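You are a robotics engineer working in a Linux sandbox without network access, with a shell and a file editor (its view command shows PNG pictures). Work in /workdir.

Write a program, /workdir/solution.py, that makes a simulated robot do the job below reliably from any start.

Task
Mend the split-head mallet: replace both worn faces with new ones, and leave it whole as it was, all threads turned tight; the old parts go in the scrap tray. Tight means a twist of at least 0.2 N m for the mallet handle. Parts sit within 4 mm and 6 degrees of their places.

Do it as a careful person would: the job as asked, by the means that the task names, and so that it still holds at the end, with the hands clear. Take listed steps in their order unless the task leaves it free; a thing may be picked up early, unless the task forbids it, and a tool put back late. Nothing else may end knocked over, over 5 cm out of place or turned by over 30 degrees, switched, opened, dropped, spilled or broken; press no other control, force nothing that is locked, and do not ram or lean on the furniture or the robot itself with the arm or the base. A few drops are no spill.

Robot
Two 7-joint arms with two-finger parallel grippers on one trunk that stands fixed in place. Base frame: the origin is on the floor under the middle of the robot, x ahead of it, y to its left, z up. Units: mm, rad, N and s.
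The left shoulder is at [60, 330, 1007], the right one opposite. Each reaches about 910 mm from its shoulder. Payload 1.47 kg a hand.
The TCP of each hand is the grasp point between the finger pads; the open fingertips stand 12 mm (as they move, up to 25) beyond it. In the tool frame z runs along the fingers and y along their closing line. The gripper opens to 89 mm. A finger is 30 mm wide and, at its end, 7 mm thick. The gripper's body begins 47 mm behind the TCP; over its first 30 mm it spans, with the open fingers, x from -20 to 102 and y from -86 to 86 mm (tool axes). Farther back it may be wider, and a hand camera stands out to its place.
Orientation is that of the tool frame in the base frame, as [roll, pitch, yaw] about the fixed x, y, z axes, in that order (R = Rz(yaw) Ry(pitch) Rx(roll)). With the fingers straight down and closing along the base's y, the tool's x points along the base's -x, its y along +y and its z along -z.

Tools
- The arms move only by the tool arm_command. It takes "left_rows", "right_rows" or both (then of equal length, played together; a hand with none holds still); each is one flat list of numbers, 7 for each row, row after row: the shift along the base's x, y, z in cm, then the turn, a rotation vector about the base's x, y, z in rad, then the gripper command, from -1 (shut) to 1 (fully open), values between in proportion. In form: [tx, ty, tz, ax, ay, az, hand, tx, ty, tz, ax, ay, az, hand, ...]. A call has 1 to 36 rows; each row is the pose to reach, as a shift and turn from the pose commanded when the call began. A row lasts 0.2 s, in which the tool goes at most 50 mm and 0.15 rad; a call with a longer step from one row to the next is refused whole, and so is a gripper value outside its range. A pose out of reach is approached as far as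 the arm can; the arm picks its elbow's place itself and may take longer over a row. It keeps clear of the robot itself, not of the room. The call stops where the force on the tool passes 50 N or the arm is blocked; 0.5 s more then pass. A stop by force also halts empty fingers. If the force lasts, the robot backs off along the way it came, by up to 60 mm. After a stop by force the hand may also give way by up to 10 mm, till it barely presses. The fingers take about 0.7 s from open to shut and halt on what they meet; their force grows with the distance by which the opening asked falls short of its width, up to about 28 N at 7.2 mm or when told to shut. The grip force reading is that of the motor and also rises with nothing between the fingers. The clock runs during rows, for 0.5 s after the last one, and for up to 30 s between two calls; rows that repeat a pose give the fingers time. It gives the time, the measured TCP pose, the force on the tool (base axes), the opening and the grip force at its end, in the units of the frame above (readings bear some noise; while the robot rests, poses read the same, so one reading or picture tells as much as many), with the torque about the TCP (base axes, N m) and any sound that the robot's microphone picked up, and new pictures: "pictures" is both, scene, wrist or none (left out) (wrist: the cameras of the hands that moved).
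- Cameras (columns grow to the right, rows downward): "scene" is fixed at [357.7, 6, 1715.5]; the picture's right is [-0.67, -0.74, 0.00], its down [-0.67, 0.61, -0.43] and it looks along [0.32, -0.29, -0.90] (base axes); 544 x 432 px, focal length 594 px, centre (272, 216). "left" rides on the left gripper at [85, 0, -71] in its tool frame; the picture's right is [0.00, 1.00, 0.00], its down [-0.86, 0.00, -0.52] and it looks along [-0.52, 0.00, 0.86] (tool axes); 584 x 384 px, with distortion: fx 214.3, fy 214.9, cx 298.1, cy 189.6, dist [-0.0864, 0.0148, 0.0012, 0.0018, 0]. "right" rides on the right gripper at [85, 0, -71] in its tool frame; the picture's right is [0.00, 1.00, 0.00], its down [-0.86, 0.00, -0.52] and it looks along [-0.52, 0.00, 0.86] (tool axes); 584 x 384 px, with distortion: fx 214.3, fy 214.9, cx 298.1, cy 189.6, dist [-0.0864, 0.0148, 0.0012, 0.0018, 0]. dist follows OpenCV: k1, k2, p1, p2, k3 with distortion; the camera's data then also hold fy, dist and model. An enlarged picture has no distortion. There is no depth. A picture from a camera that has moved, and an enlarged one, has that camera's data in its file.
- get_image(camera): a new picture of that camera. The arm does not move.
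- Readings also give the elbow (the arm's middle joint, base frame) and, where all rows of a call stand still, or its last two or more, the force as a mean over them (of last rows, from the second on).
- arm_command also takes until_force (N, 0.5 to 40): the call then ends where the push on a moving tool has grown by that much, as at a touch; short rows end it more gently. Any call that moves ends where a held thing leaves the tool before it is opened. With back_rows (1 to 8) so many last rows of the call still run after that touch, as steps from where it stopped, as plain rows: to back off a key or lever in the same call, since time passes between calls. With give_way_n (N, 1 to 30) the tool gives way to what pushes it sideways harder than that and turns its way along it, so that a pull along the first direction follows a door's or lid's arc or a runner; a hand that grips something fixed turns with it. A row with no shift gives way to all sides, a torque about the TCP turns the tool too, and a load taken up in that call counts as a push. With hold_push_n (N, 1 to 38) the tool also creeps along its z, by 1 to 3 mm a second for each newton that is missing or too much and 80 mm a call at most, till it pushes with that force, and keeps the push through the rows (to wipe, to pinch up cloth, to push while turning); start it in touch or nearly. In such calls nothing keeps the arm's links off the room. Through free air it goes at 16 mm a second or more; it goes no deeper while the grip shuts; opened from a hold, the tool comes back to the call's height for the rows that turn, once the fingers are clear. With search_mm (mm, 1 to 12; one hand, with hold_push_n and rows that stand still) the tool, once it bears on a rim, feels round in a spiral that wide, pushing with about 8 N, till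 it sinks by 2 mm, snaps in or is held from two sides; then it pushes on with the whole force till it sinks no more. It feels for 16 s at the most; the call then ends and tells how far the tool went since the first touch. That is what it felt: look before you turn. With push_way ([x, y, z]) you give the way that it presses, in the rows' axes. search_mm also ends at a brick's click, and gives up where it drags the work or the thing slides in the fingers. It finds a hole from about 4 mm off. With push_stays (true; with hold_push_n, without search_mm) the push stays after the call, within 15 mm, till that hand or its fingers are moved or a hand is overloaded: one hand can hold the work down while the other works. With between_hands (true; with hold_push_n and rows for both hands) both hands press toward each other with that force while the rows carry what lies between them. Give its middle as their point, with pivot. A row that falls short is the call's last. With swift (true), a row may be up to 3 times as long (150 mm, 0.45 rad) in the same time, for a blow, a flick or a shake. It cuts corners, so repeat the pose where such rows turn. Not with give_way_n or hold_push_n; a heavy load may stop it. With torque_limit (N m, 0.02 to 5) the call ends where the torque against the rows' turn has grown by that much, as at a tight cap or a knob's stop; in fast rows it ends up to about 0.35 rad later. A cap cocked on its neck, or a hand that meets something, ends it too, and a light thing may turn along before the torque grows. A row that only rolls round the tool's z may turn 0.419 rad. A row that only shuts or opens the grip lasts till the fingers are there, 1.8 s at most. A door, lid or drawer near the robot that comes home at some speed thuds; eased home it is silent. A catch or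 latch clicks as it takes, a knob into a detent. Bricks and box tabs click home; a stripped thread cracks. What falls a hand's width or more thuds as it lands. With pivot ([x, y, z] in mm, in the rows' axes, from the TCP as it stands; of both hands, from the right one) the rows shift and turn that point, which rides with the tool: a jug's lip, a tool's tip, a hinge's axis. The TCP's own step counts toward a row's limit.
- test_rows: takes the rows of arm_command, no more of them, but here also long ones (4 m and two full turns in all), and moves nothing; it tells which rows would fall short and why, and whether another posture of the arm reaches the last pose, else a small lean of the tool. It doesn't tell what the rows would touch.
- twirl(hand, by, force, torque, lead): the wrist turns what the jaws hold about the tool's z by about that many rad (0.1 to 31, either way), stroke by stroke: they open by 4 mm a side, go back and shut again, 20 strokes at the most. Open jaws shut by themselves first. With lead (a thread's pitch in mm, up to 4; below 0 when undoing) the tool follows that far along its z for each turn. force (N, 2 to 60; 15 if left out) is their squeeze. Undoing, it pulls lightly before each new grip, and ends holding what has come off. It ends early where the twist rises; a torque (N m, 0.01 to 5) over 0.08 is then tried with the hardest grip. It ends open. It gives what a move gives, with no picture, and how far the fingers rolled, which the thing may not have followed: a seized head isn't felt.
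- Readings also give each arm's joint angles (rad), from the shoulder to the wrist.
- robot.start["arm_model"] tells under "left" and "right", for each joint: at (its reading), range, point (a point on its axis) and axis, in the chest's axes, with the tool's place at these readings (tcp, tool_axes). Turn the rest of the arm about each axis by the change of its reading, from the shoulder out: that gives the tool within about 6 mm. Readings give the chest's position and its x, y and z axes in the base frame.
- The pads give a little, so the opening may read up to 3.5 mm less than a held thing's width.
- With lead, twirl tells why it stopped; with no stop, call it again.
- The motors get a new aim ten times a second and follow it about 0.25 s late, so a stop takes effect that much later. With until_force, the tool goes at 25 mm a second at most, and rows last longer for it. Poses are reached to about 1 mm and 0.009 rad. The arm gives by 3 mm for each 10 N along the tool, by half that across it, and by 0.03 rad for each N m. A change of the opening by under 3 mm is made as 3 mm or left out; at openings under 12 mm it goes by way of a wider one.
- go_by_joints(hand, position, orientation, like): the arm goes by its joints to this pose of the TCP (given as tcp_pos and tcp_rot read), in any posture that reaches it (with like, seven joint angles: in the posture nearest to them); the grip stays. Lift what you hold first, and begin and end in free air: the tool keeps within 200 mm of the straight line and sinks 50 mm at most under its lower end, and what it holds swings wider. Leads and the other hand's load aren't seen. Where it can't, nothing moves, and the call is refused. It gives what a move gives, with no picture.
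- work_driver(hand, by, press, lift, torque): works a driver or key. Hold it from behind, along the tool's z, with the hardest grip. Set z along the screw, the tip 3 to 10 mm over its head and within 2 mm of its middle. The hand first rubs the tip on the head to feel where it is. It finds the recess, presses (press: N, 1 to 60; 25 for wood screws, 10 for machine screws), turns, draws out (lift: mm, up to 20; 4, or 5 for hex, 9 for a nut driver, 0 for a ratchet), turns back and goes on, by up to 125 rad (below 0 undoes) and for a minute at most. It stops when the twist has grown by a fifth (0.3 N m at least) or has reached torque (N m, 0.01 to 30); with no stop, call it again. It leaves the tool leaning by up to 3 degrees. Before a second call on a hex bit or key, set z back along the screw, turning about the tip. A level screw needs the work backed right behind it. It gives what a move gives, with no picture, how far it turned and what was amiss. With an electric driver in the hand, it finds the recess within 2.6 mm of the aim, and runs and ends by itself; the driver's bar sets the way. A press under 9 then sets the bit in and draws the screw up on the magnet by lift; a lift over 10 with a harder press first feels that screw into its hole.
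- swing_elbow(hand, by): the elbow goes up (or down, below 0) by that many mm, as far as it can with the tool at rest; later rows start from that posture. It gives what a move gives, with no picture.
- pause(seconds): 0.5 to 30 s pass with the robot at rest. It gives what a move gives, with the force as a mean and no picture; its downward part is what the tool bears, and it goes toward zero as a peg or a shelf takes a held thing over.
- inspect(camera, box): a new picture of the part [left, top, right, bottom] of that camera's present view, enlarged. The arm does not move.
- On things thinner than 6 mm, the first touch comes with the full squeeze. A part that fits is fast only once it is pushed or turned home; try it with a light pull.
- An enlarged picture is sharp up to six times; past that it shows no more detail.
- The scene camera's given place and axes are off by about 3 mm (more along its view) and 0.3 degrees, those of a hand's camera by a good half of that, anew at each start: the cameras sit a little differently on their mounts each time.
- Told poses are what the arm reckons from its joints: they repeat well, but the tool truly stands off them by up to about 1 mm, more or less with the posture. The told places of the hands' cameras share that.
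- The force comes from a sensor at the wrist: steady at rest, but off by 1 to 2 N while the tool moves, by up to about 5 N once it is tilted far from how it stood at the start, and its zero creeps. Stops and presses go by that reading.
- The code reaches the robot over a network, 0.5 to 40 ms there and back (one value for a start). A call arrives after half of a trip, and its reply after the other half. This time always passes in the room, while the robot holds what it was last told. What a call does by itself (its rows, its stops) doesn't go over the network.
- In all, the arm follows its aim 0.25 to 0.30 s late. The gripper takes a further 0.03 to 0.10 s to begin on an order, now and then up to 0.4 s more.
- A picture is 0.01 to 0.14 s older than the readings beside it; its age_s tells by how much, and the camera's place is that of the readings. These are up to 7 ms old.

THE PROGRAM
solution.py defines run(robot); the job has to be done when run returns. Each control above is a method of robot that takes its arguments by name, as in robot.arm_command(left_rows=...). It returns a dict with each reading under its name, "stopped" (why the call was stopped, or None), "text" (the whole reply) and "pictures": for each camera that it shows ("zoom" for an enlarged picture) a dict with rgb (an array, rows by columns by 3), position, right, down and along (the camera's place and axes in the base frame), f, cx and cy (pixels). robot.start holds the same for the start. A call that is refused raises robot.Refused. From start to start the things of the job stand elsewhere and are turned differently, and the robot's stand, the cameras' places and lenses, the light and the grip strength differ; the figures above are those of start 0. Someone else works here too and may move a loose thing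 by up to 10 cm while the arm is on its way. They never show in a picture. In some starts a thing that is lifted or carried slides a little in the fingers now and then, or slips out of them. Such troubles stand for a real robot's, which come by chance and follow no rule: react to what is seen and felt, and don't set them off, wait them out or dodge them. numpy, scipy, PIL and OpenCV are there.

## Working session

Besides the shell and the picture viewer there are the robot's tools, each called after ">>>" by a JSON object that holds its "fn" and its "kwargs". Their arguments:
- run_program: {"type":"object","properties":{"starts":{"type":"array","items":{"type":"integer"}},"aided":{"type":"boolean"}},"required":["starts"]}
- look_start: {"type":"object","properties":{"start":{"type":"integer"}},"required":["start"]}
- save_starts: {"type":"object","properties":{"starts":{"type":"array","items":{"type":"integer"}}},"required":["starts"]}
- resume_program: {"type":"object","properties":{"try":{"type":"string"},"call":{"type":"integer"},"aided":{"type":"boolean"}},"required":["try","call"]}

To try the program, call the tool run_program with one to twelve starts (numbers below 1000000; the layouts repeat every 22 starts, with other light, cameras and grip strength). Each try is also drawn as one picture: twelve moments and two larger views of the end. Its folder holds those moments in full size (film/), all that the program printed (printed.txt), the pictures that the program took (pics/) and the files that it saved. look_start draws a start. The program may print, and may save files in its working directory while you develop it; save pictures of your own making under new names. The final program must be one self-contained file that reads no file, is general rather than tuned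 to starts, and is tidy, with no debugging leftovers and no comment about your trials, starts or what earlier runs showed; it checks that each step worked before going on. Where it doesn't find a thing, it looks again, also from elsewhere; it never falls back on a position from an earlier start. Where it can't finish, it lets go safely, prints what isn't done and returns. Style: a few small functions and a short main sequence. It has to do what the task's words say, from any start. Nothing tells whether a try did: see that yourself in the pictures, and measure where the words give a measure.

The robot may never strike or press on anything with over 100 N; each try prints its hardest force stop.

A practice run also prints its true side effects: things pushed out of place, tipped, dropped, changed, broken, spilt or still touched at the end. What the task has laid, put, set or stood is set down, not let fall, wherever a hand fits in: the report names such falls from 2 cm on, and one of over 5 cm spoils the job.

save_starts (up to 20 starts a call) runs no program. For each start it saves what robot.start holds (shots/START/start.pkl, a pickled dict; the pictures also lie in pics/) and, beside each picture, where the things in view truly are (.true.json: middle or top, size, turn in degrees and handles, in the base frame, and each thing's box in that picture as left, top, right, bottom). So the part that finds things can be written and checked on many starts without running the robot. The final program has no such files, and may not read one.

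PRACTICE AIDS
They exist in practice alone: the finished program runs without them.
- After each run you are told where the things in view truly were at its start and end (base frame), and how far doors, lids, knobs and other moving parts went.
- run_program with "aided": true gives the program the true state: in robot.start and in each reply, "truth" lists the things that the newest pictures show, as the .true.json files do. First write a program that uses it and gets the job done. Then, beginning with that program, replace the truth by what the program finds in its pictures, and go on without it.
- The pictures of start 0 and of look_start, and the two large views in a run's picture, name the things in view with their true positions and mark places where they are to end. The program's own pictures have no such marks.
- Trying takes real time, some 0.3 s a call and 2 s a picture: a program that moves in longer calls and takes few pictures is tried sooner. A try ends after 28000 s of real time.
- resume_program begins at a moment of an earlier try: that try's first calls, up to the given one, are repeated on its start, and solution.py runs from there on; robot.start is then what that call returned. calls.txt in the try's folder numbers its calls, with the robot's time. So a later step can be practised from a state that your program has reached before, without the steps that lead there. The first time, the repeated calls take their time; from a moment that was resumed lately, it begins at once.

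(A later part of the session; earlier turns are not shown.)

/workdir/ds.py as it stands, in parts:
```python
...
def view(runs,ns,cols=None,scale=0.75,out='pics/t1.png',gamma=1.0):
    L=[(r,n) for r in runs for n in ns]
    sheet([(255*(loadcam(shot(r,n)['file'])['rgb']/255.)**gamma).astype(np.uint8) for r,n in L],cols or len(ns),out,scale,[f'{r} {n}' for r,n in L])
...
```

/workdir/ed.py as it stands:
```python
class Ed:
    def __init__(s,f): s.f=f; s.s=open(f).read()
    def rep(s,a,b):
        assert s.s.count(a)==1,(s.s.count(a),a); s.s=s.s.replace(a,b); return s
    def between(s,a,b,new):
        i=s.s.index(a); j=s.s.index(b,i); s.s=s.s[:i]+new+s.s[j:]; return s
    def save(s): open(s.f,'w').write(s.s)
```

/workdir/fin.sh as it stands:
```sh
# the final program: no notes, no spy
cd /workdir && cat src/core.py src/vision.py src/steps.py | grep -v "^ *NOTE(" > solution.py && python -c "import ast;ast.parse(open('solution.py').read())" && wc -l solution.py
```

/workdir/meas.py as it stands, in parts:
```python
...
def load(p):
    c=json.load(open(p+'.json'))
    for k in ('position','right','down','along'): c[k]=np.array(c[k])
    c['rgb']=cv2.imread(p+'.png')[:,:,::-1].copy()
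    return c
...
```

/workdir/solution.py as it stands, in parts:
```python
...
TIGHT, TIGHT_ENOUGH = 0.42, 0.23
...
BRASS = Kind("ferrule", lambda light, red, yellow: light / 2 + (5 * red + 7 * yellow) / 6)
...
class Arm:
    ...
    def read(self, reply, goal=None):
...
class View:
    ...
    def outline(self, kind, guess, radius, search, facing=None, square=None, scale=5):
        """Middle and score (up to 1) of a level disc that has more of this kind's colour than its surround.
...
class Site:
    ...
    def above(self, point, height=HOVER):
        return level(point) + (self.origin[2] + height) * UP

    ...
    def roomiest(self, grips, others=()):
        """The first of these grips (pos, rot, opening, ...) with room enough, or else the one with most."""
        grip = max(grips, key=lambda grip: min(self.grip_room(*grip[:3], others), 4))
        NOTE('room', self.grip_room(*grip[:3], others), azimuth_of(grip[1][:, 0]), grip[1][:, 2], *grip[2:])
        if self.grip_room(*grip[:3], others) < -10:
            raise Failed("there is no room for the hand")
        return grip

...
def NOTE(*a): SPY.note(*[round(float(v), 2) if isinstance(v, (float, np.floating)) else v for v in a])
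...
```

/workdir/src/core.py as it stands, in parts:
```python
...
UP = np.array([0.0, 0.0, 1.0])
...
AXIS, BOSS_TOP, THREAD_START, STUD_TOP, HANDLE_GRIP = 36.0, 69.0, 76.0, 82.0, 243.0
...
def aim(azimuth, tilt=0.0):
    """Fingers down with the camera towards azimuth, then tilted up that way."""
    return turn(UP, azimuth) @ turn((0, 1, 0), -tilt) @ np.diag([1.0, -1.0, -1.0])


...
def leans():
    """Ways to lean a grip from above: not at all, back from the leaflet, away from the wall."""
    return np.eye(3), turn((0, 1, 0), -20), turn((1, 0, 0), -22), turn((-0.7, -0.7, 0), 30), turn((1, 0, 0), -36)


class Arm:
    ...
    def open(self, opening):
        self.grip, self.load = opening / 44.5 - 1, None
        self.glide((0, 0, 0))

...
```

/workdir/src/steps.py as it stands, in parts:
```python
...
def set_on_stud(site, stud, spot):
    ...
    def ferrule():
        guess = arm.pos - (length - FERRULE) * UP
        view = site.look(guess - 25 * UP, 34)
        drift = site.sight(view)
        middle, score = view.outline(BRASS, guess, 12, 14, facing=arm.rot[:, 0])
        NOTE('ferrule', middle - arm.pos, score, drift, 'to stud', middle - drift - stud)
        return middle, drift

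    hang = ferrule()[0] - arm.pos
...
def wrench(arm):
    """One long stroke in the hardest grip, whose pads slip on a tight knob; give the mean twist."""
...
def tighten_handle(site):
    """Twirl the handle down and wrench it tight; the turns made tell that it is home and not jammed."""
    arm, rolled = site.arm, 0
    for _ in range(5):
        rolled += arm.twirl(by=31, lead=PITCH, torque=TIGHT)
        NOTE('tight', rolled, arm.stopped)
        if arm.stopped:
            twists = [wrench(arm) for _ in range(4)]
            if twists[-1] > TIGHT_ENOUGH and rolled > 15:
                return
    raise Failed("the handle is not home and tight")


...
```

>>> {"fn": "run_program", "kwargs": {"starts": [144,147,150,100,101,102], "aided": true}}

```text
start 144: the program ran to its end; ended at 414 s after 156 calls; force stops 0; side effects: none; picture: runs/036_start144/film.png
truly, at the start (base frame, mm): new face middle [646.0, -293.0, 757.0], turned -85.0 degrees; new face middle [588.0, -392.0, 757.0], turned -125.0 degrees; mallet jaw middle [705.0, -130.0, 793.0], turned -90.0 degrees; mallet handle middle [705.0, -130.0, 917.0], turned -90.0 degrees; worn face middle [705.0, -95.0, 776.0], turned -177.0 degrees; worn face middle [705.0, -165.0, 776.0], turned -165.0 degrees; scrap top [696.0, 58.0, 744.0], turned -125.0 degrees
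truly, at the end (base frame, mm): new face middle [646.0, -293.0, 757.0], turned -85.0 degrees; new face middle [588.0, -392.0, 757.0], turned -125.0 degrees; mallet jaw middle [705.0, -130.0, 792.0], turned -91.0 degrees; mallet handle middle [705.0, -130.0, 916.0], turned -57.0 degrees; worn face middle [706.0, -94.0, 775.0], turned -1.0 degrees; worn face middle [704.0, -166.0, 775.0], turned -1.0 degrees; scrap top [696.0, 58.0, 744.0], turned -125.0 degrees; mallet crown middle [705.0, -130.0, 787.0], turned -91.0 degrees; mallet leaflet middle [837.0, -173.0, 890.0], turned -90.0 degrees; nail set middle [684.0, 216.0, 756.0], turned -90.0 degrees; green curved claw hammer middle [690.0, 314.0, 751.0], turned -90.0 degrees; scrap tray middle [696.0, 58.0, 753.0], turned -125.0 degrees; yellow tack hammer middle [678.0, 448.0, 748.0], turned -90.0 degrees; hammer peg middle [622.0, 561.0, 782.0], turned -90.0 degrees; hammer peg middle [664.0, 561.0, 782.0], turned -90.0 degrees; hammer peg middle [706.0, 561.0, 782.0], turned -90.0 degrees
19>11 0.30; 11>-47 0.34; -47>-58 0.35; -58>-58 0.34;

start 147: the program ran to its end; ended at 422 s after 155 calls; force stops 0; side effects: none; picture: runs/036_start147/film.png
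truly, at the start (base frame, mm): new face middle [803.0, -429.0, 757.0], turned 45.0 degrees; new face middle [663.0, -405.0, 757.0], turned -19.0 degrees; mallet jaw middle [705.0, -130.0, 793.0], turned -90.0 degrees; mallet handle middle [705.0, -130.0, 917.0], turned -90.0 degrees; worn face middle [705.0, -95.0, 776.0], turned -177.0 degrees; worn face middle [705.0, -165.0, 776.0], turned -165.0 degrees; scrap top [608.0, 60.0, 744.0], turned -90.0 degrees; scrap tray middle [608.0, 60.0, 753.0], turned -90.0 degrees
truly, at the end (base frame, mm): new face middle [803.0, -429.0, 757.0], turned 45.0 degrees; new face middle [663.0, -405.0, 757.0], turned -19.0 degrees; mallet jaw middle [705.0, -129.0, 792.0], turned -91.0 degrees; mallet handle middle [705.0, -130.0, 916.0], turned -65.0 degrees; worn face middle [706.0, -94.0, 775.0], turned 179.0 degrees; worn face middle [704.0, -165.0, 775.0], turned 179.0 degrees; scrap top [608.0, 60.0, 744.0], turned -90.0 degrees; mallet crown middle [705.0, -130.0, 787.0], turned -91.0 degrees; nail set middle [684.0, 216.0, 756.0], turned -90.0 degrees; mallet leaflet middle [843.0, -173.0, 890.0], turned -90.0 degrees; scrap tray middle [608.0, 60.0, 753.0], turned -90.0 degrees; green curved claw hammer middle [690.0, 314.0, 751.0], turned -90.0 degrees; yellow tack hammer middle [678.0, 448.0, 748.0], turned -90.0 degrees; hammer peg middle [622.0, 561.0, 782.0], turned -90.0 degrees; hammer peg middle [664.0, 561.0, 782.0], turned -90.0 degrees; hammer peg middle [706.0, 561.0, 782.0], turned -90.0 degrees
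20>11 0.29; 11>-46 0.34; -46>-63 0.31; -63>-66 0.32;

start 150: the program ran to its end; ended at 426 s after 155 calls; force stops 0; side effects: none; picture: runs/036_start150/film.png
truly, at the start (base frame, mm): new face middle [601.0, -361.0, 757.0], turned -149.0 degrees; new face middle [657.0, -227.0, 757.0], turned 148.0 degrees; mallet jaw middle [705.0, -130.0, 793.0], turned -90.0 degrees; mallet handle middle [705.0, -130.0, 917.0], turned -90.0 degrees; worn face middle [705.0, -95.0, 776.0], turned -177.0 degrees; worn face middle [705.0, -165.0, 776.0], turned -165.0 degrees; scrap top [632.0, 62.0, 744.0], turned -106.0 degrees; scrap tray middle [632.0, 62.0, 753.0], turned -106.0 degrees
truly, at the end (base frame, mm): new face middle [601.0, -361.0, 757.0], turned -149.0 degrees; new face middle [657.0, -227.0, 757.0], turned 148.0 degrees; mallet jaw middle [705.0, -130.0, 792.0], turned -91.0 degrees; mallet handle middle [705.0, -130.0, 916.0], turned -60.0 degrees; worn face middle [706.0, -94.0, 775.0], turned 179.0 degrees; worn face middle [704.0, -165.0, 775.0], turned 179.0 degrees; scrap top [632.0, 62.0, 744.0], turned -106.0 degrees; mallet crown middle [705.0, -130.0, 787.0], turned -91.0 degrees; mallet leaflet middle [822.0, -100.0, 890.0], turned -90.0 degrees; nail set middle [684.0, 216.0, 756.0], turned -90.0 degrees; scrap tray middle [632.0, 62.0, 753.0], turned -106.0 degrees; green curved claw hammer middle [690.0, 314.0, 751.0], turned -90.0 degrees; yellow tack hammer middle [678.0, 448.0, 748.0], turned -90.0 degrees; hammer peg middle [622.0, 561.0, 782.0], turned -90.0 degrees; hammer peg middle [664.0, 561.0, 782.0], turned -90.0 degrees; hammer peg middle [706.0, 561.0, 782.0], turned -90.0 degrees
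15>10 0.33; 10>-54 0.34; -54>-61 0.31; -61>-61 0.31;

start 100: the program ran to its end; ended at 417 s after 155 calls; force stops 0; side effects: none; picture: runs/036_start100/film.png
truly, at the start (base frame, mm): new face middle [646.0, -293.0, 757.0], turned -85.0 degrees; new face middle [588.0, -392.0, 757.0], turned -125.0 degrees; mallet jaw middle [705.0, -130.0, 793.0], turned -90.0 degrees; mallet handle middle [705.0, -130.0, 917.0], turned -90.0 degrees; worn face middle [705.0, -95.0, 776.0], turned -177.0 degrees; worn face middle [705.0, -165.0, 776.0], turned -165.0 degrees; scrap top [696.0, 58.0, 744.0], turned -125.0 degrees; scrap tray middle [696.0, 58.0, 753.0], turned -125.0 degrees
truly, at the end (base frame, mm): new face middle [646.0, -293.0, 757.0], turned -85.0 degrees; new face middle [588.0, -392.0, 757.0], turned -125.0 degrees; mallet jaw middle [705.0, -130.0, 792.0], turned -92.0 degrees; mallet handle middle [705.0, -130.0, 916.0], turned -70.0 degrees; worn face middle [706.0, -95.0, 775.0], turned -2.0 degrees; worn face middle [704.0, -166.0, 775.0], turned -2.0 degrees; scrap top [696.0, 58.0, 744.0], turned -125.0 degrees; mallet crown middle [705.0, -130.0, 787.0], turned -92.0 degrees; mallet leaflet middle [837.0, -173.0, 890.0], turned -90.0 degrees; nail set middle [684.0, 216.0, 756.0], turned -90.0 degrees; scrap tray middle [696.0, 58.0, 753.0], turned -125.0 degrees; green curved claw hammer middle [690.0, 314.0, 751.0], turned -90.0 degrees; yellow tack hammer middle [678.0, 448.0, 748.0], turned -90.0 degrees; hammer peg middle [622.0, 561.0, 782.0], turned -90.0 degrees; hammer peg middle [664.0, 561.0, 782.0], turned -90.0 degrees; hammer peg middle [706.0, 561.0, 782.0], turned -90.0 degrees
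10>-55 0.34; -55>-67 0.32; -67>-70 0.33; -70>-70 0.31;

start 101: the program ran to its end; ended at 432 s after 156 calls; force stops 0; side effects: none; picture: runs/036_start101/film.png
truly, at the start (base frame, mm): new face middle [623.0, -238.0, 757.0], turned 17.0 degrees; new face middle [671.0, -319.0, 757.0], turned 19.0 degrees; mallet jaw middle [705.0, -130.0, 793.0], turned -90.0 degrees; mallet handle middle [705.0, -130.0, 917.0], turned -90.0 degrees; worn face middle [705.0, -95.0, 776.0], turned -177.0 degrees; worn face middle [705.0, -165.0, 776.0], turned -165.0 degrees; scrap top [665.0, 19.0, 744.0], turned -75.0 degrees
truly, at the end (base frame, mm): new face middle [623.0, -238.0, 757.0], turned 17.0 degrees; new face middle [671.0, -319.0, 757.0], turned 19.0 degrees; mallet jaw middle [705.0, -129.0, 792.0], turned -92.0 degrees; mallet handle middle [705.0, -130.0, 916.0], turned -52.0 degrees; worn face middle [706.0, -94.0, 775.0], turned 179.0 degrees; worn face middle [704.0, -165.0, 775.0], turned -2.0 degrees; scrap top [665.0, 19.0, 744.0], turned -75.0 degrees; mallet crown middle [705.0, -130.0, 787.0], turned -91.0 degrees; nail set middle [684.0, 216.0, 756.0], turned -90.0 degrees; mallet leaflet middle [844.0, -91.0, 890.0], turned -90.0 degrees; scrap tray middle [665.0, 19.0, 753.0], turned -75.0 degrees; green curved claw hammer middle [690.0, 314.0, 751.0], turned -90.0 degrees; yellow tack hammer middle [678.0, 448.0, 748.0], turned -90.0 degrees; hammer peg middle [622.0, 561.0, 782.0], turned -90.0 degrees; hammer peg middle [664.0, 561.0, 782.0], turned -90.0 degrees; hammer peg middle [706.0, 561.0, 782.0], turned -90.0 degrees
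28>24 0.31; 24>-2 0.33; -2>-46 0.33; -46>-52 0.30;

start 102: the program ran to its end; ended at 429 s after 155 calls; force stops 0; side effects: none; picture: runs/036_start102/film.png
truly, at the start (base frame, mm): new face middle [723.0, -236.0, 757.0], turned 57.0 degrees; new face middle [735.0, -407.0, 757.0], turned 164.0 degrees; mallet jaw middle [705.0, -130.0, 793.0], turned -90.0 degrees; mallet handle middle [705.0, -130.0, 917.0], turned -90.0 degrees; worn face middle [705.0, -95.0, 776.0], turned -177.0 degrees; worn face middle [705.0, -165.0, 776.0], turned -165.0 degrees; scrap top [626.0, 18.0, 744.0], turned -97.0 degrees; scrap tray middle [626.0, 18.0, 753.0], turned -97.0 degrees
truly, at the end (base frame, mm): new face middle [723.0, -236.0, 757.0], turned 57.0 degrees; new face middle [735.0, -407.0, 757.0], turned 164.0 degrees; mallet jaw middle [705.0, -130.0, 792.0], turned -91.0 degrees; mallet handle middle [705.0, -130.0, 916.0], turned -64.0 degrees; worn face middle [706.0, -94.0, 775.0], turned -1.0 degrees; worn face middle [704.0, -165.0, 775.0], turned -1.0 degrees; scrap top [626.0, 18.0, 744.0], turned -97.0 degrees; mallet crown middle [705.0, -130.0, 787.0], turned -91.0 degrees; nail set middle [684.0, 216.0, 756.0], turned -90.0 degrees; mallet leaflet middle [847.0, -131.0, 890.0], turned -90.0 degrees; scrap tray middle [626.0, 18.0, 753.0], turned -97.0 degrees; green curved claw hammer middle [690.0, 314.0, 751.0], turned -90.0 degrees; yellow tack hammer middle [678.0, 448.0, 748.0], turned -90.0 degrees; hammer peg middle [622.0, 561.0, 782.0], turned -90.0 degrees; hammer peg middle [664.0, 561.0, 782.0], turned -90.0 degrees; hammer peg middle [706.0, 561.0, 782.0], turned -90.0 degrees
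29>8 0.33; 8>-57 0.33; -57>-63 0.30; -63>-65 0.31;
```

```bash
cd /workdir && for s in 144 147 101 102; do echo == $s; grep "# tight\|# twist" runs/036_start$s/log.txt | cut -c1-90; done; python - <<'E'
import json,numpy as np
for s in (144,101):
    R=[json.loads(l) for l in open(f'/workdir/runs/036_start{s}/calls.jsonl')]
    W=[r for r in R if 'right_moment' in r and 'wrench' in r['by']]
    for r in W[:27]: print(r['by'][-2][:5] if r['by'][-1]=='glide' else r['by'][-1], r['right_tcp_pos'], r['right_wrist_force'], r['right_moment'], r['right_opening'], r['right_grasp_force'], r.get('sound') or '')
    break
print(list(R[-2].keys()))
E
```

```text
== 144
# tight 16.23 
# tight 21.29 the twist at the wrist rose to the torque asked for
# twist [0.23 0.36 0.22 0.39 0.23 0.4  0.18 0.36 0.21 0.4 ] 0.3
# twist [0.3  0.39 0.3  0.29 0.36 0.4  0.33 0.3  0.4  0.31] 0.34
# twist [0.31 0.41 0.21 0.44 0.3  0.38 0.31 0.41 0.31 0.44] 0.35
# twist [0.32 0.34 0.31 0.36 0.29 0.4  0.29 0.37 0.31 0.4 ] 0.34
== 147
# tight 16.23 
# tight 21.29 the twist at the wrist rose to the torque asked for
# twist [0.17 0.35 0.23 0.36 0.3  0.35 0.21 0.29 0.21 0.41] 0.29
# twist [0.32 0.41 0.3  0.26 0.41 0.4  0.25 0.35 0.42 0.29] 0.34
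# twist [0.33 0.35 0.33 0.32 0.36 0.23 0.34 0.24 0.36 0.21] 0.31
# twist [0.33 0.2  0.42 0.25 0.38 0.23 0.43 0.28 0.4  0.3 ] 0.32
== 101
# tight 16.23 
# tight 21.26 the twist at the wrist rose to the torque asked for
# twist [0.43 0.22 0.34 0.26 0.41 0.26 0.39 0.23 0.32 0.26] 0.31
# twist [0.43 0.25 0.33 0.26 0.39 0.37 0.18 0.36 0.38 0.31] 0.33
# twist [0.26 0.24 0.36 0.42 0.32 0.39 0.4  0.22 0.44 0.27] 0.33
# twist [0.31 0.38 0.22 0.36 0.26 0.37 0.23 0.39 0.18 0.34] 0.3
== 102
# tight 16.23 
# tight 21.28 the twist at the wrist rose to the torque asked for
# twist [0.33 0.18 0.43 0.3  0.41 0.33 0.32 0.38 0.24 0.35] 0.33
# twist [0.35 0.39 0.4  0.38 0.24 0.25 0.36 0.38 0.23 0.35] 0.33
# twist [0.31 0.32 0.33 0.28 0.29 0.25 0.37 0.23 0.37 0.21] 0.3
# twist [0.38 0.24 0.39 0.26 0.38 0.19 0.39 0.25 0.42 0.22] 0.31
swing [704.9, -131.6, 983.4] [-0.4, 0.5, -0.2] [-0.08, -0.06, -0.02] 40.4 0.1 
grasp [704.7, -131.5, 983.0] [-0.8, 0.4, -0.3] [-0.05, -0.01, 0.01] 26.8 27.4 
wrenc [704.9, -131.7, 983.0] [-0.4, 0.6, -0.1] [-0.1, -0.08, 0.21] 26.4 27.7 
wrenc [704.9, -131.3, 982.9] [-1.1, 0.2, -0.3] [-0.12, -0.04, 0.34] 26.4 27.3 
wrenc [704.7, -131.2, 982.9] [-0.8, 0.5, -0.3] [-0.09, -0.05, 0.2] 26.4 27.4 
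wrenc [704.6, -131.2, 982.7] [-0.4, 0.8, -0.3] [-0.14, -0.05, 0.37] 26.4 27.5 
wrenc [704.6, -131.2, 982.6] [-0.8, 2.2, -0.3] [-0.09, -0.03, 0.21] 26.4 26.9 
wrenc [705.3, -131.1, 982.5] [-0.9, 1.3, 0.0] [-0.11, -0.07, 0.38] 26.4 27.6 
wrenc [705.2, -130.7, 982.3] [-0.4, 1.4, -0.2] [-0.13, -0.04, 0.16] 26.4 27.4 
wrenc [705.2, -131.2, 982.7] [0.1, 1.6, -0.1] [-0.17, -0.07, 0.34] 26.4 27.7 
wrenc [705.1, -131.2, 982.9] [-0.9, 1.8, -0.1] [-0.17, -0.07, 0.19] 26.4 28.1 
wrenc [705.5, -131.0, 983.1] [-0.4, 2.5, -0.4] [-0.07, 0.01, 0.38] 26.4 27.6 
open [704.8, -131.5, 983.1] [-0.6, 0.8, -0.3] [-0.12, -0.09, -0.01] 40.0 0.0 
swing [704.8, -131.4, 982.8] [-0.1, 0.7, 0.0] [-0.1, -0.02, -0.02] 40.0 0.1 
grasp [704.6, -131.5, 982.8] [-0.4, 0.3, -0.3] [-0.06, 0.03, -0.01] 26.4 27.5 
wrenc [704.6, -131.5, 982.7] [-0.7, -0.3, -0.4] [-0.1, -0.04, 0.28] 26.4 27.0 
wrenc [704.4, -131.0, 982.7] [0.0, 1.0, -0.4] [-0.13, -0.03, 0.37] 26.4 27.5 
wrenc [704.5, -131.4, 982.6] [-0.8, 0.6, -0.3] [-0.11, -0.04, 0.28] 26.4 27.9 
wrenc [704.7, -131.0, 982.2] [-0.3, 1.0, -0.1] [-0.1, -0.1, 0.27] 26.0 27.5 
wrenc [704.6, -131.0, 982.2] [-0.8, 0.4, -0.1] [-0.07, -0.07, 0.34] 26.0 27.5 
wrenc [704.5, -131.1, 982.1] [-0.6, 0.8, -0.3] [-0.04, 0.01, 0.38] 26.4 27.7 
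wrenc [704.6, -131.2, 982.1] [-0.8, 2.5, 0.0] [-0.09, -0.06, 0.31] 26.4 27.5 
wrenc [704.6, -131.2, 982.0] [-0.5, 2.1, -0.2] [-0.03, -0.02, 0.28] 26.0 27.7 
wrenc [704.7, -131.0, 982.1] [-0.6, 1.7, -0.2] [-0.11, -0.03, 0.38] 26.4 27.6 
wrenc [704.8, -131.0, 982.1] [-0.6, 2.5, -0.3] [-0.08, -0.02, 0.29] 26.4 28.3 
open [705.2, -131.5, 982.4] [-0.6, 0.5, -0.2] [-0.09, -0.09, -0.01] 39.2 0.2 
swing [705.4, -131.4, 982.9] [-0.4, 0.7, -0.1] [-0.11, -0.07, -0.02] 39.6 0.0 
['stopped', 'time_s', 'left_tcp_pos', 'left_tcp_rot', 'left_wrist_force', 'left_mean force', 'left_moment', 'left_opening', 'left_grasp_force', 'left_joint angles', 'left_elbow', 'right_tcp_pos', 'right_tcp_rot', 'right_wrist_force', 'right_mean force', 'right_moment', 'right_opening', 'right_grasp_force', 'right_joint angles', 'right_elbow', 'chest position', 'chest axes', 'truth', 'n', 'call', 'by', 'hand']
```

```bash
cd /workdir && python - <<'E'
from ed import Ed
e=Ed('src/steps.py')
e.rep('''        if arm.stopped:
            twists = [wrench(arm) for _ in range(4)]
            if twists[-1] > TIGHT_ENOUGH and rolled > 15:
                return
''','''        if arm.stopped:
            # A seated joint may still give, so it gets several strokes and the last one counts.
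            twists = [wrench(arm) for _ in range(5)]
            if twists[-1] > TIGHT_ENOUGH and rolled > 15:
                return
''')
e.rep('''        middle, score = view.outline(BRASS, guess, 12, 14, facing=arm.rot[:, 0])
        NOTE('ferrule', middle - arm.pos, score, drift, 'to stud', middle - drift - stud)
        return middle, drift
''','''        return view.outline(BRASS, guess, 12, 14, facing=arm.rot[:, 0])[0], drift
''')
e.save()
E
sh fin.sh; python - <<'E'
import ast,re
src=open('/workdir/solution.py').read(); t=ast.parse(src)
print('longest',max(len(l) for l in src.splitlines()), [i+1 for i,l in enumerate(src.splitlines()) if len(l)>120])
names=re.findall(r'[A-Za-z_]\w*',src)
from collections import Counter
c=Counter(names)
defs=[n.name for n in ast.walk(t) if isinstance(n,(ast.FunctionDef,ast.ClassDef))]+[x.id for n in t.body if isinstance(n,ast.Assign) for tg in n.targets for x in ast.walk(tg) if isinstance(x,ast.Name)]
print('unused',[d for d in defs if c[d]<2])
for f in ast.walk(t):
    if isinstance(f,ast.FunctionDef):
        st={x.id for x in ast.walk(f) if isinstance(x,ast.Name) and isinstance(x.ctx,ast.Store)}|{a.arg for a in f.args.args}
        ld={x.id for x in ast.walk(f) if isinstance(x,ast.Name) and isinstance(x.ctx,ast.Load)}
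        if st-ld-{'_'}: print(f.name,st-ld-{'_'})
        if f.end_lineno-f.lineno>26: print('long',f.name,f.end_lineno-f.lineno)
E
```

```text
997 solution.py
longest 126 [37, 95, 620]
unused ['run']
```

```bash
cd /workdir && sed -n '37p;95p;620p' solution.py; grep -h "Mishap\|RETRY" runs/0[23]*/printed.txt | sed 's/\[.*\]//' | cut -c1-110 | sort | uniq -c | sort -rn | head -14; python - <<'E'
import re,glob,pickle,numpy as np
lay=pickle.load(open('/workdir/pics/lay.pkl','rb')); n=0
for f in sorted(glob.glob('/workdir/runs/03[13]*/log.txt')):
    L=int(f.split('start')[1].split('/')[0])%22; My,F=lay[L]
    for m in re.findall(r'# new \[.*?\] \[(.*?)\]',open(f).read()):
        x,y,_=map(float,m.split()); d=min(np.hypot(x+705-a,y+My-b) for a,b in F); n+=1
        if d>8: print(f[14:26],x,y,round(d))
print(n)
E
```

```text
FIXTURES = [(0, 0, 6, 6, STUD_TOP), (0, 0, 43, 45, 37), (0, 0, 42, 60, 12), (-123, 49, 23, 6, 37), (-123, -49, 23, 6, 37)]
    return pos + np.array([(x, y, z) for z, *xs, side in layers for x in xs for y in np.linspace(-side, side, 9)]) @ rot.T
    *grip, width, azimuth, tilt = site.roomiest([(site.above(middle, 12) + 17 * lean @ UP, lean @ aim(to_boss + angle), *rest)
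     49 Mishap: the jaw is not to be seen.
     32 Mishap: the right hand has lost its part.
     10 Mishap: laid down for the test.
      5 Mishap: the right arm did not get to  stopped in row 5 (right hand): the arm was blocked (forearm on something
      5 Mishap: the right arm did not get to  stopped in row 1 (right hand): the arm was blocked; the commanded pose i
      5 Mishap: again.
      4 Mishap: the right arm did not get to  stopped in row 5 (right hand): the arm was blocked; the commanded pose i
      3 Mishap: the right arm did not get to  stopped in row 1 (right hand): the arm was blocked (hand on something ou
      2 Mishap: the right hand has not gripped its part.
      2 Mishap: the right arm did not get to  .
      1 Mishap: the right arm did not get to  stopped in row 10 (right hand): the arm was blocked; the commanded pose 
031_start140 -93.44 -86.44 45
031_start140 -69.14 -261.15 136
031_start143 -120.56 -119.08 40
031_start143 2.28 -234.28 72
031_start150 -121.61 -131.16 81
67
```

```bash
cd /workdir && python - <<'E'
from ed import Ed
e=Ed('src/core.py')
e.rep('''FIXTURES = [(0, 0, 6, 6, STUD_TOP), (0, 0, 43, 45, 37), (0, 0, 42, 60, 12), (-123, 49, 23, 6, 37), (-123, -49, 23, 6, 37)]''',
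'''FIXTURES = [(0, 0, 6, 6, STUD_TOP), (0, 0, 43, 45, 37), (0, 0, 42, 60, 12),
            (-123, 49, 23, 6, 37), (-123, -49, 23, 6, 37)]''')
e.rep('''    return pos + np.array([(x, y, z) for z, *xs, side in layers for x in xs for y in np.linspace(-side, side, 9)]) @ rot.T
''','''    points = [(x, y, z) for z, *xs, side in layers for x in xs for y in np.linspace(-side, side, 9)]
    return pos + np.array(points) @ rot.T
''')
e.save()
e=Ed('src/steps.py')
e.rep('''    *grip, width, azimuth, tilt = site.roomiest([(site.above(middle, 12) + 17 * lean @ UP, lean @ aim(to_boss + angle), *rest)
                                                 for lean in leans() for angle, *rest in ways])
''','''    grips = [(site.above(middle, 12) + 17 * lean @ UP, lean @ aim(to_boss + angle), *rest)
             for lean in leans() for angle, *rest in ways]
    *grip, width, azimuth, tilt = site.roomiest(grips)
''')
e.save()
E
sh fin.sh; grep -c NOTE solution.py; md5sum solution.py; cp solution.py final_a.py
```

```text
1000 solution.py
0
ecb2773acc26f7169254faf837e7e626  solution.py
```

>>> {"fn": "run_program", "kwargs": {"starts": [188,191,192,193,194,186,190,177,173,174,181,182]}}

```text
start 188: the program ran to its end; ended at 787 s after 368 calls; force stops 0; side effects: none; picture: runs/037_start188/film.png
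truly, at the start (base frame, mm): new face middle [646.0, -293.0, 757.0], turned -85.0 degrees; new face middle [588.0, -392.0, 757.0], turned -125.0 degrees; mallet jaw middle [705.0, -130.0, 793.0], turned -90.0 degrees; mallet handle middle [705.0, -130.0, 917.0], turned -90.0 degrees; worn face middle [705.0, -95.0, 776.0], turned -177.0 degrees; worn face middle [705.0, -165.0, 776.0], turned -165.0 degrees; scrap top [696.0, 58.0, 744.0], turned -125.0 degrees
truly, at the end (base frame, mm): new face middle [704.0, -166.0, 775.0], turned 179.0 degrees; new face middle [706.0, -95.0, 775.0], turned -1.0 degrees; mallet jaw middle [705.0, -130.0, 792.0], turned -91.0 degrees; mallet handle middle [704.0, -130.0, 916.0], turned -68.0 degrees; worn face middle [677.0, 33.0, 763.0], turned -33.0 degrees; worn face middle [707.0, 72.0, 763.0], turned -35.0 degrees; scrap top [696.0, 58.0, 744.0], turned -125.0 degrees; mallet crown middle [705.0, -130.0, 787.0], turned -91.0 degrees; mallet leaflet middle [837.0, -173.0, 890.0], turned -90.0 degrees; nail set middle [684.0, 216.0, 756.0], turned -90.0 degrees; green curved claw hammer middle [690.0, 314.0, 751.0], turned -90.0 degrees; scrap tray middle [696.0, 58.0, 753.0], turned -125.0 degrees; yellow tack hammer middle [678.0, 448.0, 748.0], turned -90.0 degrees; hammer peg middle [622.0, 561.0, 782.0], turned -90.0 degrees; hammer peg middle [664.0, 561.0, 782.0], turned -90.0 degrees; hammer peg middle [706.0, 561.0, 782.0], turned -90.0 degrees
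Mishap: the right hand has lost its part.
Mishap: the right hand has lost its part.

start 191: the program ran to its end; ended at 693 s after 297 calls; force stops 0; side effects: none; picture: runs/037_start191/film.png
truly, at the start (base frame, mm): new face middle [803.0, -429.0, 757.0], turned 45.0 degrees; new face middle [663.0, -405.0, 757.0], turned -19.0 degrees; mallet jaw middle [705.0, -130.0, 793.0], turned -90.0 degrees; mallet handle middle [705.0, -130.0, 917.0], turned -90.0 degrees; worn face middle [705.0, -95.0, 776.0], turned -177.0 degrees; worn face middle [705.0, -165.0, 776.0], turned -165.0 degrees; scrap top [608.0, 60.0, 744.0], turned -90.0 degrees; scrap tray middle [608.0, 60.0, 753.0], turned -90.0 degrees
truly, at the end (base frame, mm): new face middle [704.0, -166.0, 775.0], turned -2.0 degrees; new face middle [706.0, -94.0, 775.0], turned -2.0 degrees; mallet jaw middle [705.0, -130.0, 792.0], turned -92.0 degrees; mallet handle middle [705.0, -130.0, 916.0], turned -65.0 degrees; worn face middle [610.0, 27.0, 763.0], turned 1.0 degrees; worn face middle [609.0, 75.0, 763.0], turned 1.0 degrees; scrap top [608.0, 60.0, 744.0], turned -90.0 degrees; mallet crown middle [705.0, -130.0, 787.0], turned -92.0 degrees; nail set middle [684.0, 216.0, 756.0], turned -90.0 degrees; mallet leaflet middle [843.0, -173.0, 890.0], turned -90.0 degrees; scrap tray middle [608.0, 60.0, 753.0], turned -90.0 degrees; green curved claw hammer middle [690.0, 314.0, 751.0], turned -90.0 degrees; yellow tack hammer middle [678.0, 448.0, 748.0], turned -90.0 degrees; hammer peg middle [622.0, 561.0, 782.0], turned -90.0 degrees; hammer peg middle [664.0, 561.0, 782.0], turned -90.0 degrees; hammer peg middle [706.0, 561.0, 782.0], turned -90.0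 degrees

start 192: the program ran to its end; ended at 717 s after 318 calls; force stops 0; side effects: none; picture: runs/037_start192/film.png
truly, at the start (base frame, mm): new face middle [835.0, -383.0, 757.0], turned 126.0 degrees; new face middle [759.0, -368.0, 757.0], turned -4.0 degrees; mallet jaw middle [705.0, -130.0, 793.0], turned -90.0 degrees; mallet handle middle [705.0, -130.0, 917.0], turned -90.0 degrees; worn face middle [705.0, -95.0, 776.0], turned -177.0 degrees; worn face middle [705.0, -165.0, 776.0], turned -165.0 degrees; scrap top [660.0, 47.0, 744.0], turned -11.0 degrees; scrap tray middle [660.0, 47.0, 753.0], turned -11.0 degrees
truly, at the end (base frame, mm): new face middle [704.0, -166.0, 775.0], turned -2.0 degrees; new face middle [706.0, -94.0, 775.0], turned 178.0 degrees; mallet jaw middle [705.0, -130.0, 792.0], turned -92.0 degrees; mallet handle middle [705.0, -130.0, 916.0], turned -68.0 degrees; worn face middle [626.0, 54.0, 763.0], turned 78.0 degrees; worn face middle [676.0, 43.0, 763.0], turned 77.0 degrees; scrap top [660.0, 47.0, 744.0], turned -11.0 degrees; mallet crown middle [705.0, -130.0, 787.0], turned -92.0 degrees; nail set middle [684.0, 216.0, 756.0], turned -90.0 degrees; mallet leaflet middle [848.0, -122.0, 890.0], turned -90.0 degrees; scrap tray middle [660.0, 47.0, 753.0], turned -11.0 degrees; green curved claw hammer middle [690.0, 314.0, 751.0], turned -90.0 degrees; yellow tack hammer middle [678.0, 448.0, 748.0], turned -90.0 degrees; hammer peg middle [622.0, 561.0, 782.0], turned -90.0 degrees; hammer peg middle [664.0, 561.0, 782.0], turned -90.0 degrees; hammer peg middle [706.0, 561.0, 782.0], turned -90.0 degrees
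Mishap: the right hand has lost its part.

start 193: the program ran to its end; ended at 693 s after 296 calls; force stops 0; side effects: none; picture: runs/037_start193/film.png
truly, at the start (base frame, mm): new face middle [614.0, -359.0, 757.0], turned -70.0 degrees; new face middle [740.0, -408.0, 757.0], turned -11.0 degrees; mallet jaw middle [705.0, -130.0, 793.0], turned -90.0 degrees; mallet handle middle [705.0, -130.0, 917.0], turned -90.0 degrees; worn face middle [705.0, -95.0, 776.0], turned -177.0 degrees; worn face middle [705.0, -165.0, 776.0], turned -165.0 degrees; scrap top [679.0, 42.0, 744.0], turned -66.0 degrees
truly, at the end (base frame, mm): new face middle [706.0, -94.0, 775.0], turned -2.0 degrees; new face middle [704.0, -165.0, 775.0], turned -2.0 degrees; mallet jaw middle [705.0, -130.0, 792.0], turned -92.0 degrees; mallet handle middle [705.0, -130.0, 916.0], turned -66.0 degrees; worn face middle [693.0, 11.0, 763.0], turned 25.0 degrees; worn face middle [673.0, 55.0, 763.0], turned 24.0 degrees; scrap top [679.0, 42.0, 744.0], turned -66.0 degrees; mallet crown middle [705.0, -130.0, 787.0], turned -92.0 degrees; mallet leaflet middle [836.0, -154.0, 890.0], turned -90.0 degrees; nail set middle [684.0, 216.0, 756.0], turned -90.0 degrees; scrap tray middle [679.0, 42.0, 753.0], turned -66.0 degrees; green curved claw hammer middle [690.0, 314.0, 751.0], turned -90.0 degrees; yellow tack hammer middle [678.0, 448.0, 748.0], turned -90.0 degrees; hammer peg middle [622.0, 561.0, 782.0], turned -90.0 degrees; hammer peg middle [664.0, 561.0, 782.0], turned -90.0 degrees; hammer peg middle [706.0, 561.0, 782.0], turned -90.0 degrees

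start 194: the program ran to its end; ended at 695 s after 298 calls; force stops 0; side effects: none; picture: runs/037_start194/film.png
truly, at the start (base frame, mm): new face middle [601.0, -361.0, 757.0], turned -149.0 degrees; new face middle [657.0, -227.0, 757.0], turned 148.0 degrees; mallet jaw middle [705.0, -130.0, 793.0], turned -90.0 degrees; mallet handle middle [705.0, -130.0, 917.0], turned -90.0 degrees; worn face middle [705.0, -95.0, 776.0], turned -177.0 degrees; worn face middle [705.0, -165.0, 776.0], turned -165.0 degrees; scrap top [632.0, 62.0, 744.0], turned -106.0 degrees; scrap tray middle [632.0, 62.0, 753.0], turned -106.0 degrees
truly, at the end (base frame, mm): new face middle [706.0, -94.0, 775.0], turned -2.0 degrees; new face middle [704.0, -166.0, 775.0], turned -2.0 degrees; mallet jaw middle [705.0, -130.0, 792.0], turned -92.0 degrees; mallet handle middle [705.0, -130.0, 916.0], turned -69.0 degrees; worn face middle [625.0, 34.0, 763.0], turned -16.0 degrees; worn face middle [637.0, 80.0, 763.0], turned -15.0 degrees; scrap top [632.0, 62.0, 744.0], turned -106.0 degrees; mallet crown middle [705.0, -130.0, 787.0], turned -92.0 degrees; mallet leaflet middle [822.0, -100.0, 890.0], turned -90.0 degrees; nail set middle [684.0, 216.0, 756.0], turned -90.0 degrees; scrap tray middle [632.0, 62.0, 753.0], turned -106.0 degrees; green curved claw hammer middle [690.0, 314.0, 751.0], turned -90.0 degrees; yellow tack hammer middle [678.0, 448.0, 748.0], turned -90.0 degrees; hammer peg middle [622.0, 561.0, 782.0], turned -90.0 degrees; hammer peg middle [664.0, 561.0, 782.0], turned -90.0 degrees; hammer peg middle [706.0, 561.0, 782.0], turned -90.0 degrees

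start 186: the program ran to its end; ended at 727 s after 456 calls; force stops 0; side effects: sm face2 on the floor; picture: runs/037_start186/film.png
truly, at the start (base frame, mm): new face middle [714.0, -282.0, 757.0], turned 149.0 degrees; new face middle [831.0, -386.0, 757.0], turned -103.0 degrees; mallet jaw middle [705.0, -130.0, 793.0], turned -90.0 degrees; mallet handle middle [705.0, -130.0, 917.0], turned -90.0 degrees; worn face middle [705.0, -95.0, 776.0], turned -177.0 degrees; worn face middle [705.0, -165.0, 776.0], turned -165.0 degrees; scrap top [670.0, 94.0, 744.0], turned -92.0 degrees
truly, at the end (base frame, mm): new face middle [706.0, -94.0, 776.0], turned 178.0 degrees; new face middle [-15.0, -261.0, 19.0], turned -35.0 degrees; mallet jaw middle [630.0, -130.0, 757.0], turned -89.0 degrees; mallet handle middle [705.0, -130.0, 923.0], turned 150.0 degrees; worn face middle [669.0, 60.0, 763.0], turned 0.0 degrees; worn face middle [672.0, 110.0, 763.0], turned -1.0 degrees; scrap top [670.0, 94.0, 744.0], turned -92.0 degrees; mallet crown middle [705.0, -130.0, 787.0], turned -92.0 degrees; mallet leaflet middle [840.0, -120.0, 890.0], turned -88.0 degrees; nail set middle [684.0, 216.0, 756.0], turned -90.0 degrees; scrap tray middle [670.0, 94.0, 753.0], turned -92.0 degrees; green curved claw hammer middle [690.0, 314.0, 751.0], turned -90.0 degrees; yellow tack hammer middle [678.0, 448.0, 748.0], turned -90.0 degrees; hammer peg middle [622.0, 561.0, 782.0], turned -90.0 degrees; hammer peg middle [664.0, 561.0, 782.0], turned -90.0 degrees; hammer peg middle [706.0, 561.0, 782.0], turned -90.0 degrees
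Mishap: the right hand has lost its part.
Mishap: a new face is not to be had.
Mishap: a new face is not to be had.
Mishap: a new face is not to be had.
Mishap: a new face is not to be had.
Mishap: a new face is not to be had.
Mishap: a new face is not to be had.
Mishap: a new face is not to be had.
Mishap: a new face is not to be had.
Mishap: a new face is not to be had.
Stopped, as the head could not be put together. Not done: renewing the faces and closing the head; screwing the handle on tight.

start 190: the program ran to its end; ended at 745 s after 324 calls; force stops 0; side effects: none; picture: runs/037_start190/film.png
truly, at the start (base frame, mm): new face middle [723.0, -236.0, 757.0], turned 57.0 degrees; new face middle [735.0, -407.0, 757.0], turned 164.0 degrees; mallet jaw middle [705.0, -130.0, 793.0], turned -90.0 degrees; mallet handle middle [705.0, -130.0, 917.0], turned -90.0 degrees; worn face middle [705.0, -95.0, 776.0], turned -177.0 degrees; worn face middle [705.0, -165.0, 776.0], turned -165.0 degrees; scrap top [626.0, 18.0, 744.0], turned -97.0 degrees
truly, at the end (base frame, mm): new face middle [706.0, -95.0, 775.0], turned 179.0 degrees; new face middle [705.0, -166.0, 775.0], turned 179.0 degrees; mallet jaw middle [705.0, -131.0, 792.0], turned -91.0 degrees; mallet handle middle [705.0, -130.0, 916.0], turned -74.0 degrees; worn face middle [622.0, -15.0, 763.0], turned -4.0 degrees; worn face middle [625.0, 35.0, 763.0], turned -4.0 degrees; scrap top [626.0, 18.0, 744.0], turned -97.0 degrees; mallet crown middle [705.0, -130.0, 787.0], turned -91.0 degrees; nail set middle [684.0, 216.0, 756.0], turned -90.0 degrees; mallet leaflet middle [847.0, -131.0, 890.0], turned -90.0 degrees; scrap tray middle [626.0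, 18.0, 753.0], turned -97.0 degrees; green curved claw hammer middle [690.0, 314.0, 751.0], turned -90.0 degrees; yellow tack hammer middle [678.0, 448.0, 748.0], turned -90.0 degrees; hammer peg middle [622.0, 561.0, 782.0], turned -90.0 degrees; hammer peg middle [664.0, 561.0, 782.0], turned -90.0 degrees; hammer peg middle [706.0, 561.0, 782.0], turned -90.0 degrees
Mishap: the right hand has lost its part.

start 177: the program ran to its end; ended at 691 s after 295 calls; force stops 0; side effects: none; picture: runs/037_start177/film.png
truly, at the start (base frame, mm): new face middle [643.0, -323.0, 757.0], turned -84.0 degrees; new face middle [745.0, -448.0, 757.0], turned -139.0 degrees; mallet jaw middle [705.0, -180.0, 793.0], turned -90.0 degrees; mallet handle middle [705.0, -180.0, 917.0], turned -90.0 degrees; worn face middle [705.0, -145.0, 776.0], turned -177.0 degrees; worn face middle [705.0, -215.0, 776.0], turned -165.0 degrees; scrap top [657.0, 3.0, 744.0], turned -55.0 degrees
truly, at the end (base frame, mm): new face middle [706.0, -145.0, 775.0], turned -2.0 degrees; new face middle [704.0, -216.0, 775.0], turned 178.0 degrees; mallet jaw middle [705.0, -180.0, 792.0], turned -92.0 degrees; mallet handle middle [705.0, -180.0, 916.0], turned -77.0 degrees; worn face middle [676.0, -25.0, 763.0], turned 36.0 degrees; worn face middle [648.0, 16.0, 763.0], turned 35.0 degrees; scrap top [657.0, 3.0, 744.0], turned -55.0 degrees; mallet crown middle [705.0, -180.0, 787.0], turned -92.0 degrees; mallet leaflet middle [846.0, -180.0, 890.0], turned -90.0 degrees; nail set middle [684.0, 166.0, 756.0], turned -90.0 degrees; scrap tray middle [657.0, 3.0, 753.0], turned -55.0 degrees; green curved claw hammer middle [690.0, 264.0, 751.0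], turned -90.0 degrees; hammer peg middle [622.0, 511.0, 782.0], turned -90.0 degrees; yellow tack hammer middle [678.0, 398.0, 748.0], turned -90.0 degrees; hammer peg middle [664.0, 511.0, 782.0], turned -90.0 degrees; hammer peg middle [706.0, 511.0, 782.0], turned -90.0 degrees

start 173: the program ran to its end; ended at 684 s after 297 calls; force stops 0; side effects: none; picture: runs/037_start173/film.png
truly, at the start (base frame, mm): new face middle [717.0, -343.0, 757.0], turned -141.0 degrees; new face middle [622.0, -268.0, 757.0], turned 177.0 degrees; mallet jaw middle [705.0, -180.0, 793.0], turned -90.0 degrees; mallet handle middle [705.0, -180.0, 917.0], turned -90.0 degrees; worn face middle [705.0, -145.0, 776.0], turned -177.0 degrees; worn face middle [705.0, -215.0, 776.0], turned -165.0 degrees; scrap top [648.0, -8.0, 744.0], turned -125.0 degrees
truly, at the end (base frame, mm): new face middle [704.0, -216.0, 775.0], turned 178.0 degrees; new face middle [706.0, -145.0, 775.0], turned 178.0 degrees; mallet jaw middle [705.0, -180.0, 792.0], turned -92.0 degrees; mallet handle middle [705.0, -180.0, 916.0], turned -130.0 degrees; worn face middle [627.0, -31.0, 763.0], turned -33.0 degrees; worn face middle [658.0, 8.0, 763.0], turned -34.0 degrees; scrap top [648.0, -8.0, 744.0], turned -125.0 degrees; mallet crown middle [705.0, -180.0, 787.0], turned -92.0 degrees; mallet leaflet middle [825.0, -140.0, 890.0], turned -91.0 degrees; nail set middle [684.0, 166.0, 756.0], turned -90.0 degrees; scrap tray middle [648.0, -8.0, 753.0], turned -125.0 degrees; green curved claw hammer middle [690.0, 264.0, 751.0], turned -90.0 degrees; hammer peg middle [622.0, 511.0, 782.0], turned -90.0 degrees; yellow tack hammer middle [678.0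, 398.0, 748.0], turned -90.0 degrees; hammer peg middle [664.0, 511.0, 782.0], turned -90.0 degrees; hammer peg middle [706.0, 511.0, 782.0], turned -90.0 degrees

start 174: the program ran to its end; ended at 705 s after 296 calls; force stops 0; side effects: none; picture: runs/037_start174/film.png
truly, at the start (base frame, mm): new face middle [642.0, -210.0, 757.0], turned 51.0 degrees; new face middle [732.0, -286.0, 757.0], turned 45.0 degrees; mallet jaw middle [705.0, -130.0, 793.0], turned -90.0 degrees; mallet handle middle [705.0, -130.0, 917.0], turned -90.0 degrees; worn face middle [705.0, -95.0, 776.0], turned -177.0 degrees; worn face middle [705.0, -165.0, 776.0], turned -165.0 degrees; scrap top [700.0, 57.0, 744.0], turned -88.0 degrees
truly, at the end (base frame, mm): new face middle [706.0, -94.0, 775.0], turned -2.0 degrees; new face middle [704.0, -166.0, 775.0], turned -2.0 degrees; mallet jaw middle [705.0, -130.0, 792.0], turned -92.0 degrees; mallet handle middle [705.0, -130.0, 916.0], turned -127.0 degrees; worn face middle [701.0, 25.0, 763.0], turned 3.0 degrees; worn face middle [702.0, 72.0, 763.0], turned 2.0 degrees; scrap top [700.0, 57.0, 744.0], turned -88.0 degrees; mallet crown middle [705.0, -130.0, 787.0], turned -92.0 degrees; nail set middle [684.0, 216.0, 756.0], turned -90.0 degrees; mallet leaflet middle [838.0, -45.0, 890.0], turned -92.0 degrees; green curved claw hammer middle [690.0, 314.0, 751.0], turned -90.0 degrees; scrap tray middle [700.0, 57.0, 753.0], turned -88.0 degrees; yellow tack hammer middle [678.0, 448.0, 748.0], turned -90.0 degrees; hammer peg middle [622.0, 561.0, 782.0], turned -90.0 degrees; hammer peg middle [664.0, 561.0, 782.0], turned -90.0 degrees; hammer peg middle [706.0, 561.0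, 782.0], turned -90.0 degrees

start 181: the program ran to its end; ended at 712 s after 317 calls; force stops 0; side effects: none; picture: runs/037_start181/film.png
truly, at the start (base frame, mm): new face middle [700.0, -354.0, 757.0], turned 141.0 degrees; new face middle [663.0, -238.0, 757.0], turned 57.0 degrees; mallet jaw middle [705.0, -130.0, 793.0], turned -90.0 degrees; mallet handle middle [705.0, -130.0, 917.0], turned -90.0 degrees; worn face middle [705.0, -95.0, 776.0], turned -177.0 degrees; worn face middle [705.0, -165.0, 776.0], turned -165.0 degrees; scrap top [646.0, 59.0, 744.0], turned -50.0 degrees
truly, at the end (base frame, mm): new face middle [704.0, -165.0, 775.0], turned -1.0 degrees; new face middle [706.0, -94.0, 775.0], turned 179.0 degrees; mallet jaw middle [705.0, -130.0, 792.0], turned -91.0 degrees; mallet handle middle [705.0, -130.0, 916.0], turned -66.0 degrees; worn face middle [668.0, 34.0, 763.0], turned 41.0 degrees; worn face middle [637.0, 71.0, 763.0], turned 40.0 degrees; scrap top [646.0, 59.0, 744.0], turned -50.0 degrees; mallet crown middle [705.0, -130.0, 787.0], turned -91.0 degrees; nail set middle [684.0, 216.0, 756.0], turned -90.0 degrees; mallet leaflet middle [842.0, -201.0, 890.0], turned -89.0 degrees; scrap tray middle [646.0, 59.0, 753.0], turned -50.0 degrees; green curved claw hammer middle [690.0, 314.0, 751.0], turned -90.0 degrees; yellow tack hammer middle [678.0, 448.0, 748.0], turned -90.0 degrees; hammer peg middle [622.0, 561.0, 782.0], turned -90.0 degrees; hammer peg middle [664.0, 561.0, 782.0], turned -90.0 degrees; hammer peg middle [706.0, 561.0, 782.0], turned -90.0 degrees

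start 182: the program ran to its end; ended at 685 s after 298 calls; force stops 0; side effects: none; picture: runs/037_start182/film.png
truly, at the start (base frame, mm): new face middle [840.0, -441.0, 757.0], turned 21.0 degrees; new face middle [595.0, -314.0, 757.0], turned 12.0 degrees; mallet jaw middle [705.0, -130.0, 793.0], turned -90.0 degrees; mallet handle middle [705.0, -130.0, 917.0], turned -90.0 degrees; worn face middle [705.0, -95.0, 776.0], turned -177.0 degrees; worn face middle [705.0, -165.0, 776.0], turned -165.0 degrees; scrap top [620.0, 31.0, 744.0], turned 76.0 degrees
truly, at the end (base frame, mm): new face middle [704.0, -166.0, 775.0], turned -1.0 degrees; new face middle [706.0, -95.0, 775.0], turned -1.0 degrees; mallet jaw middle [705.0, -130.0, 792.0], turned -91.0 degrees; mallet handle middle [706.0, -130.0, 916.0], turned -68.0 degrees; worn face middle [610.0, 0.0, 763.0], turned -12.0 degrees; worn face middle [627.0, 45.0, 763.0], turned -12.0 degrees; scrap top [620.0, 31.0, 744.0], turned 76.0 degrees; mallet crown middle [705.0, -130.0, 787.0], turned -91.0 degrees; mallet leaflet middle [824.0, -63.0, 890.0], turned -88.0 degrees; nail set middle [684.0, 216.0, 756.0], turned -90.0 degrees; scrap tray middle [620.0, 31.0, 753.0], turned 76.0 degrees; green curved claw hammer middle [690.0, 314.0, 751.0], turned -90.0 degrees; yellow tack hammer middle [678.0, 448.0, 748.0], turned -90.0 degrees; hammer peg middle [622.0, 561.0, 782.0], turned -90.0 degrees; hammer peg middle [664.0, 561.0, 782.0], turned -90.0 degrees; hammer peg middle [706.0, 561.0, 782.0], turned -90.0 degrees
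```

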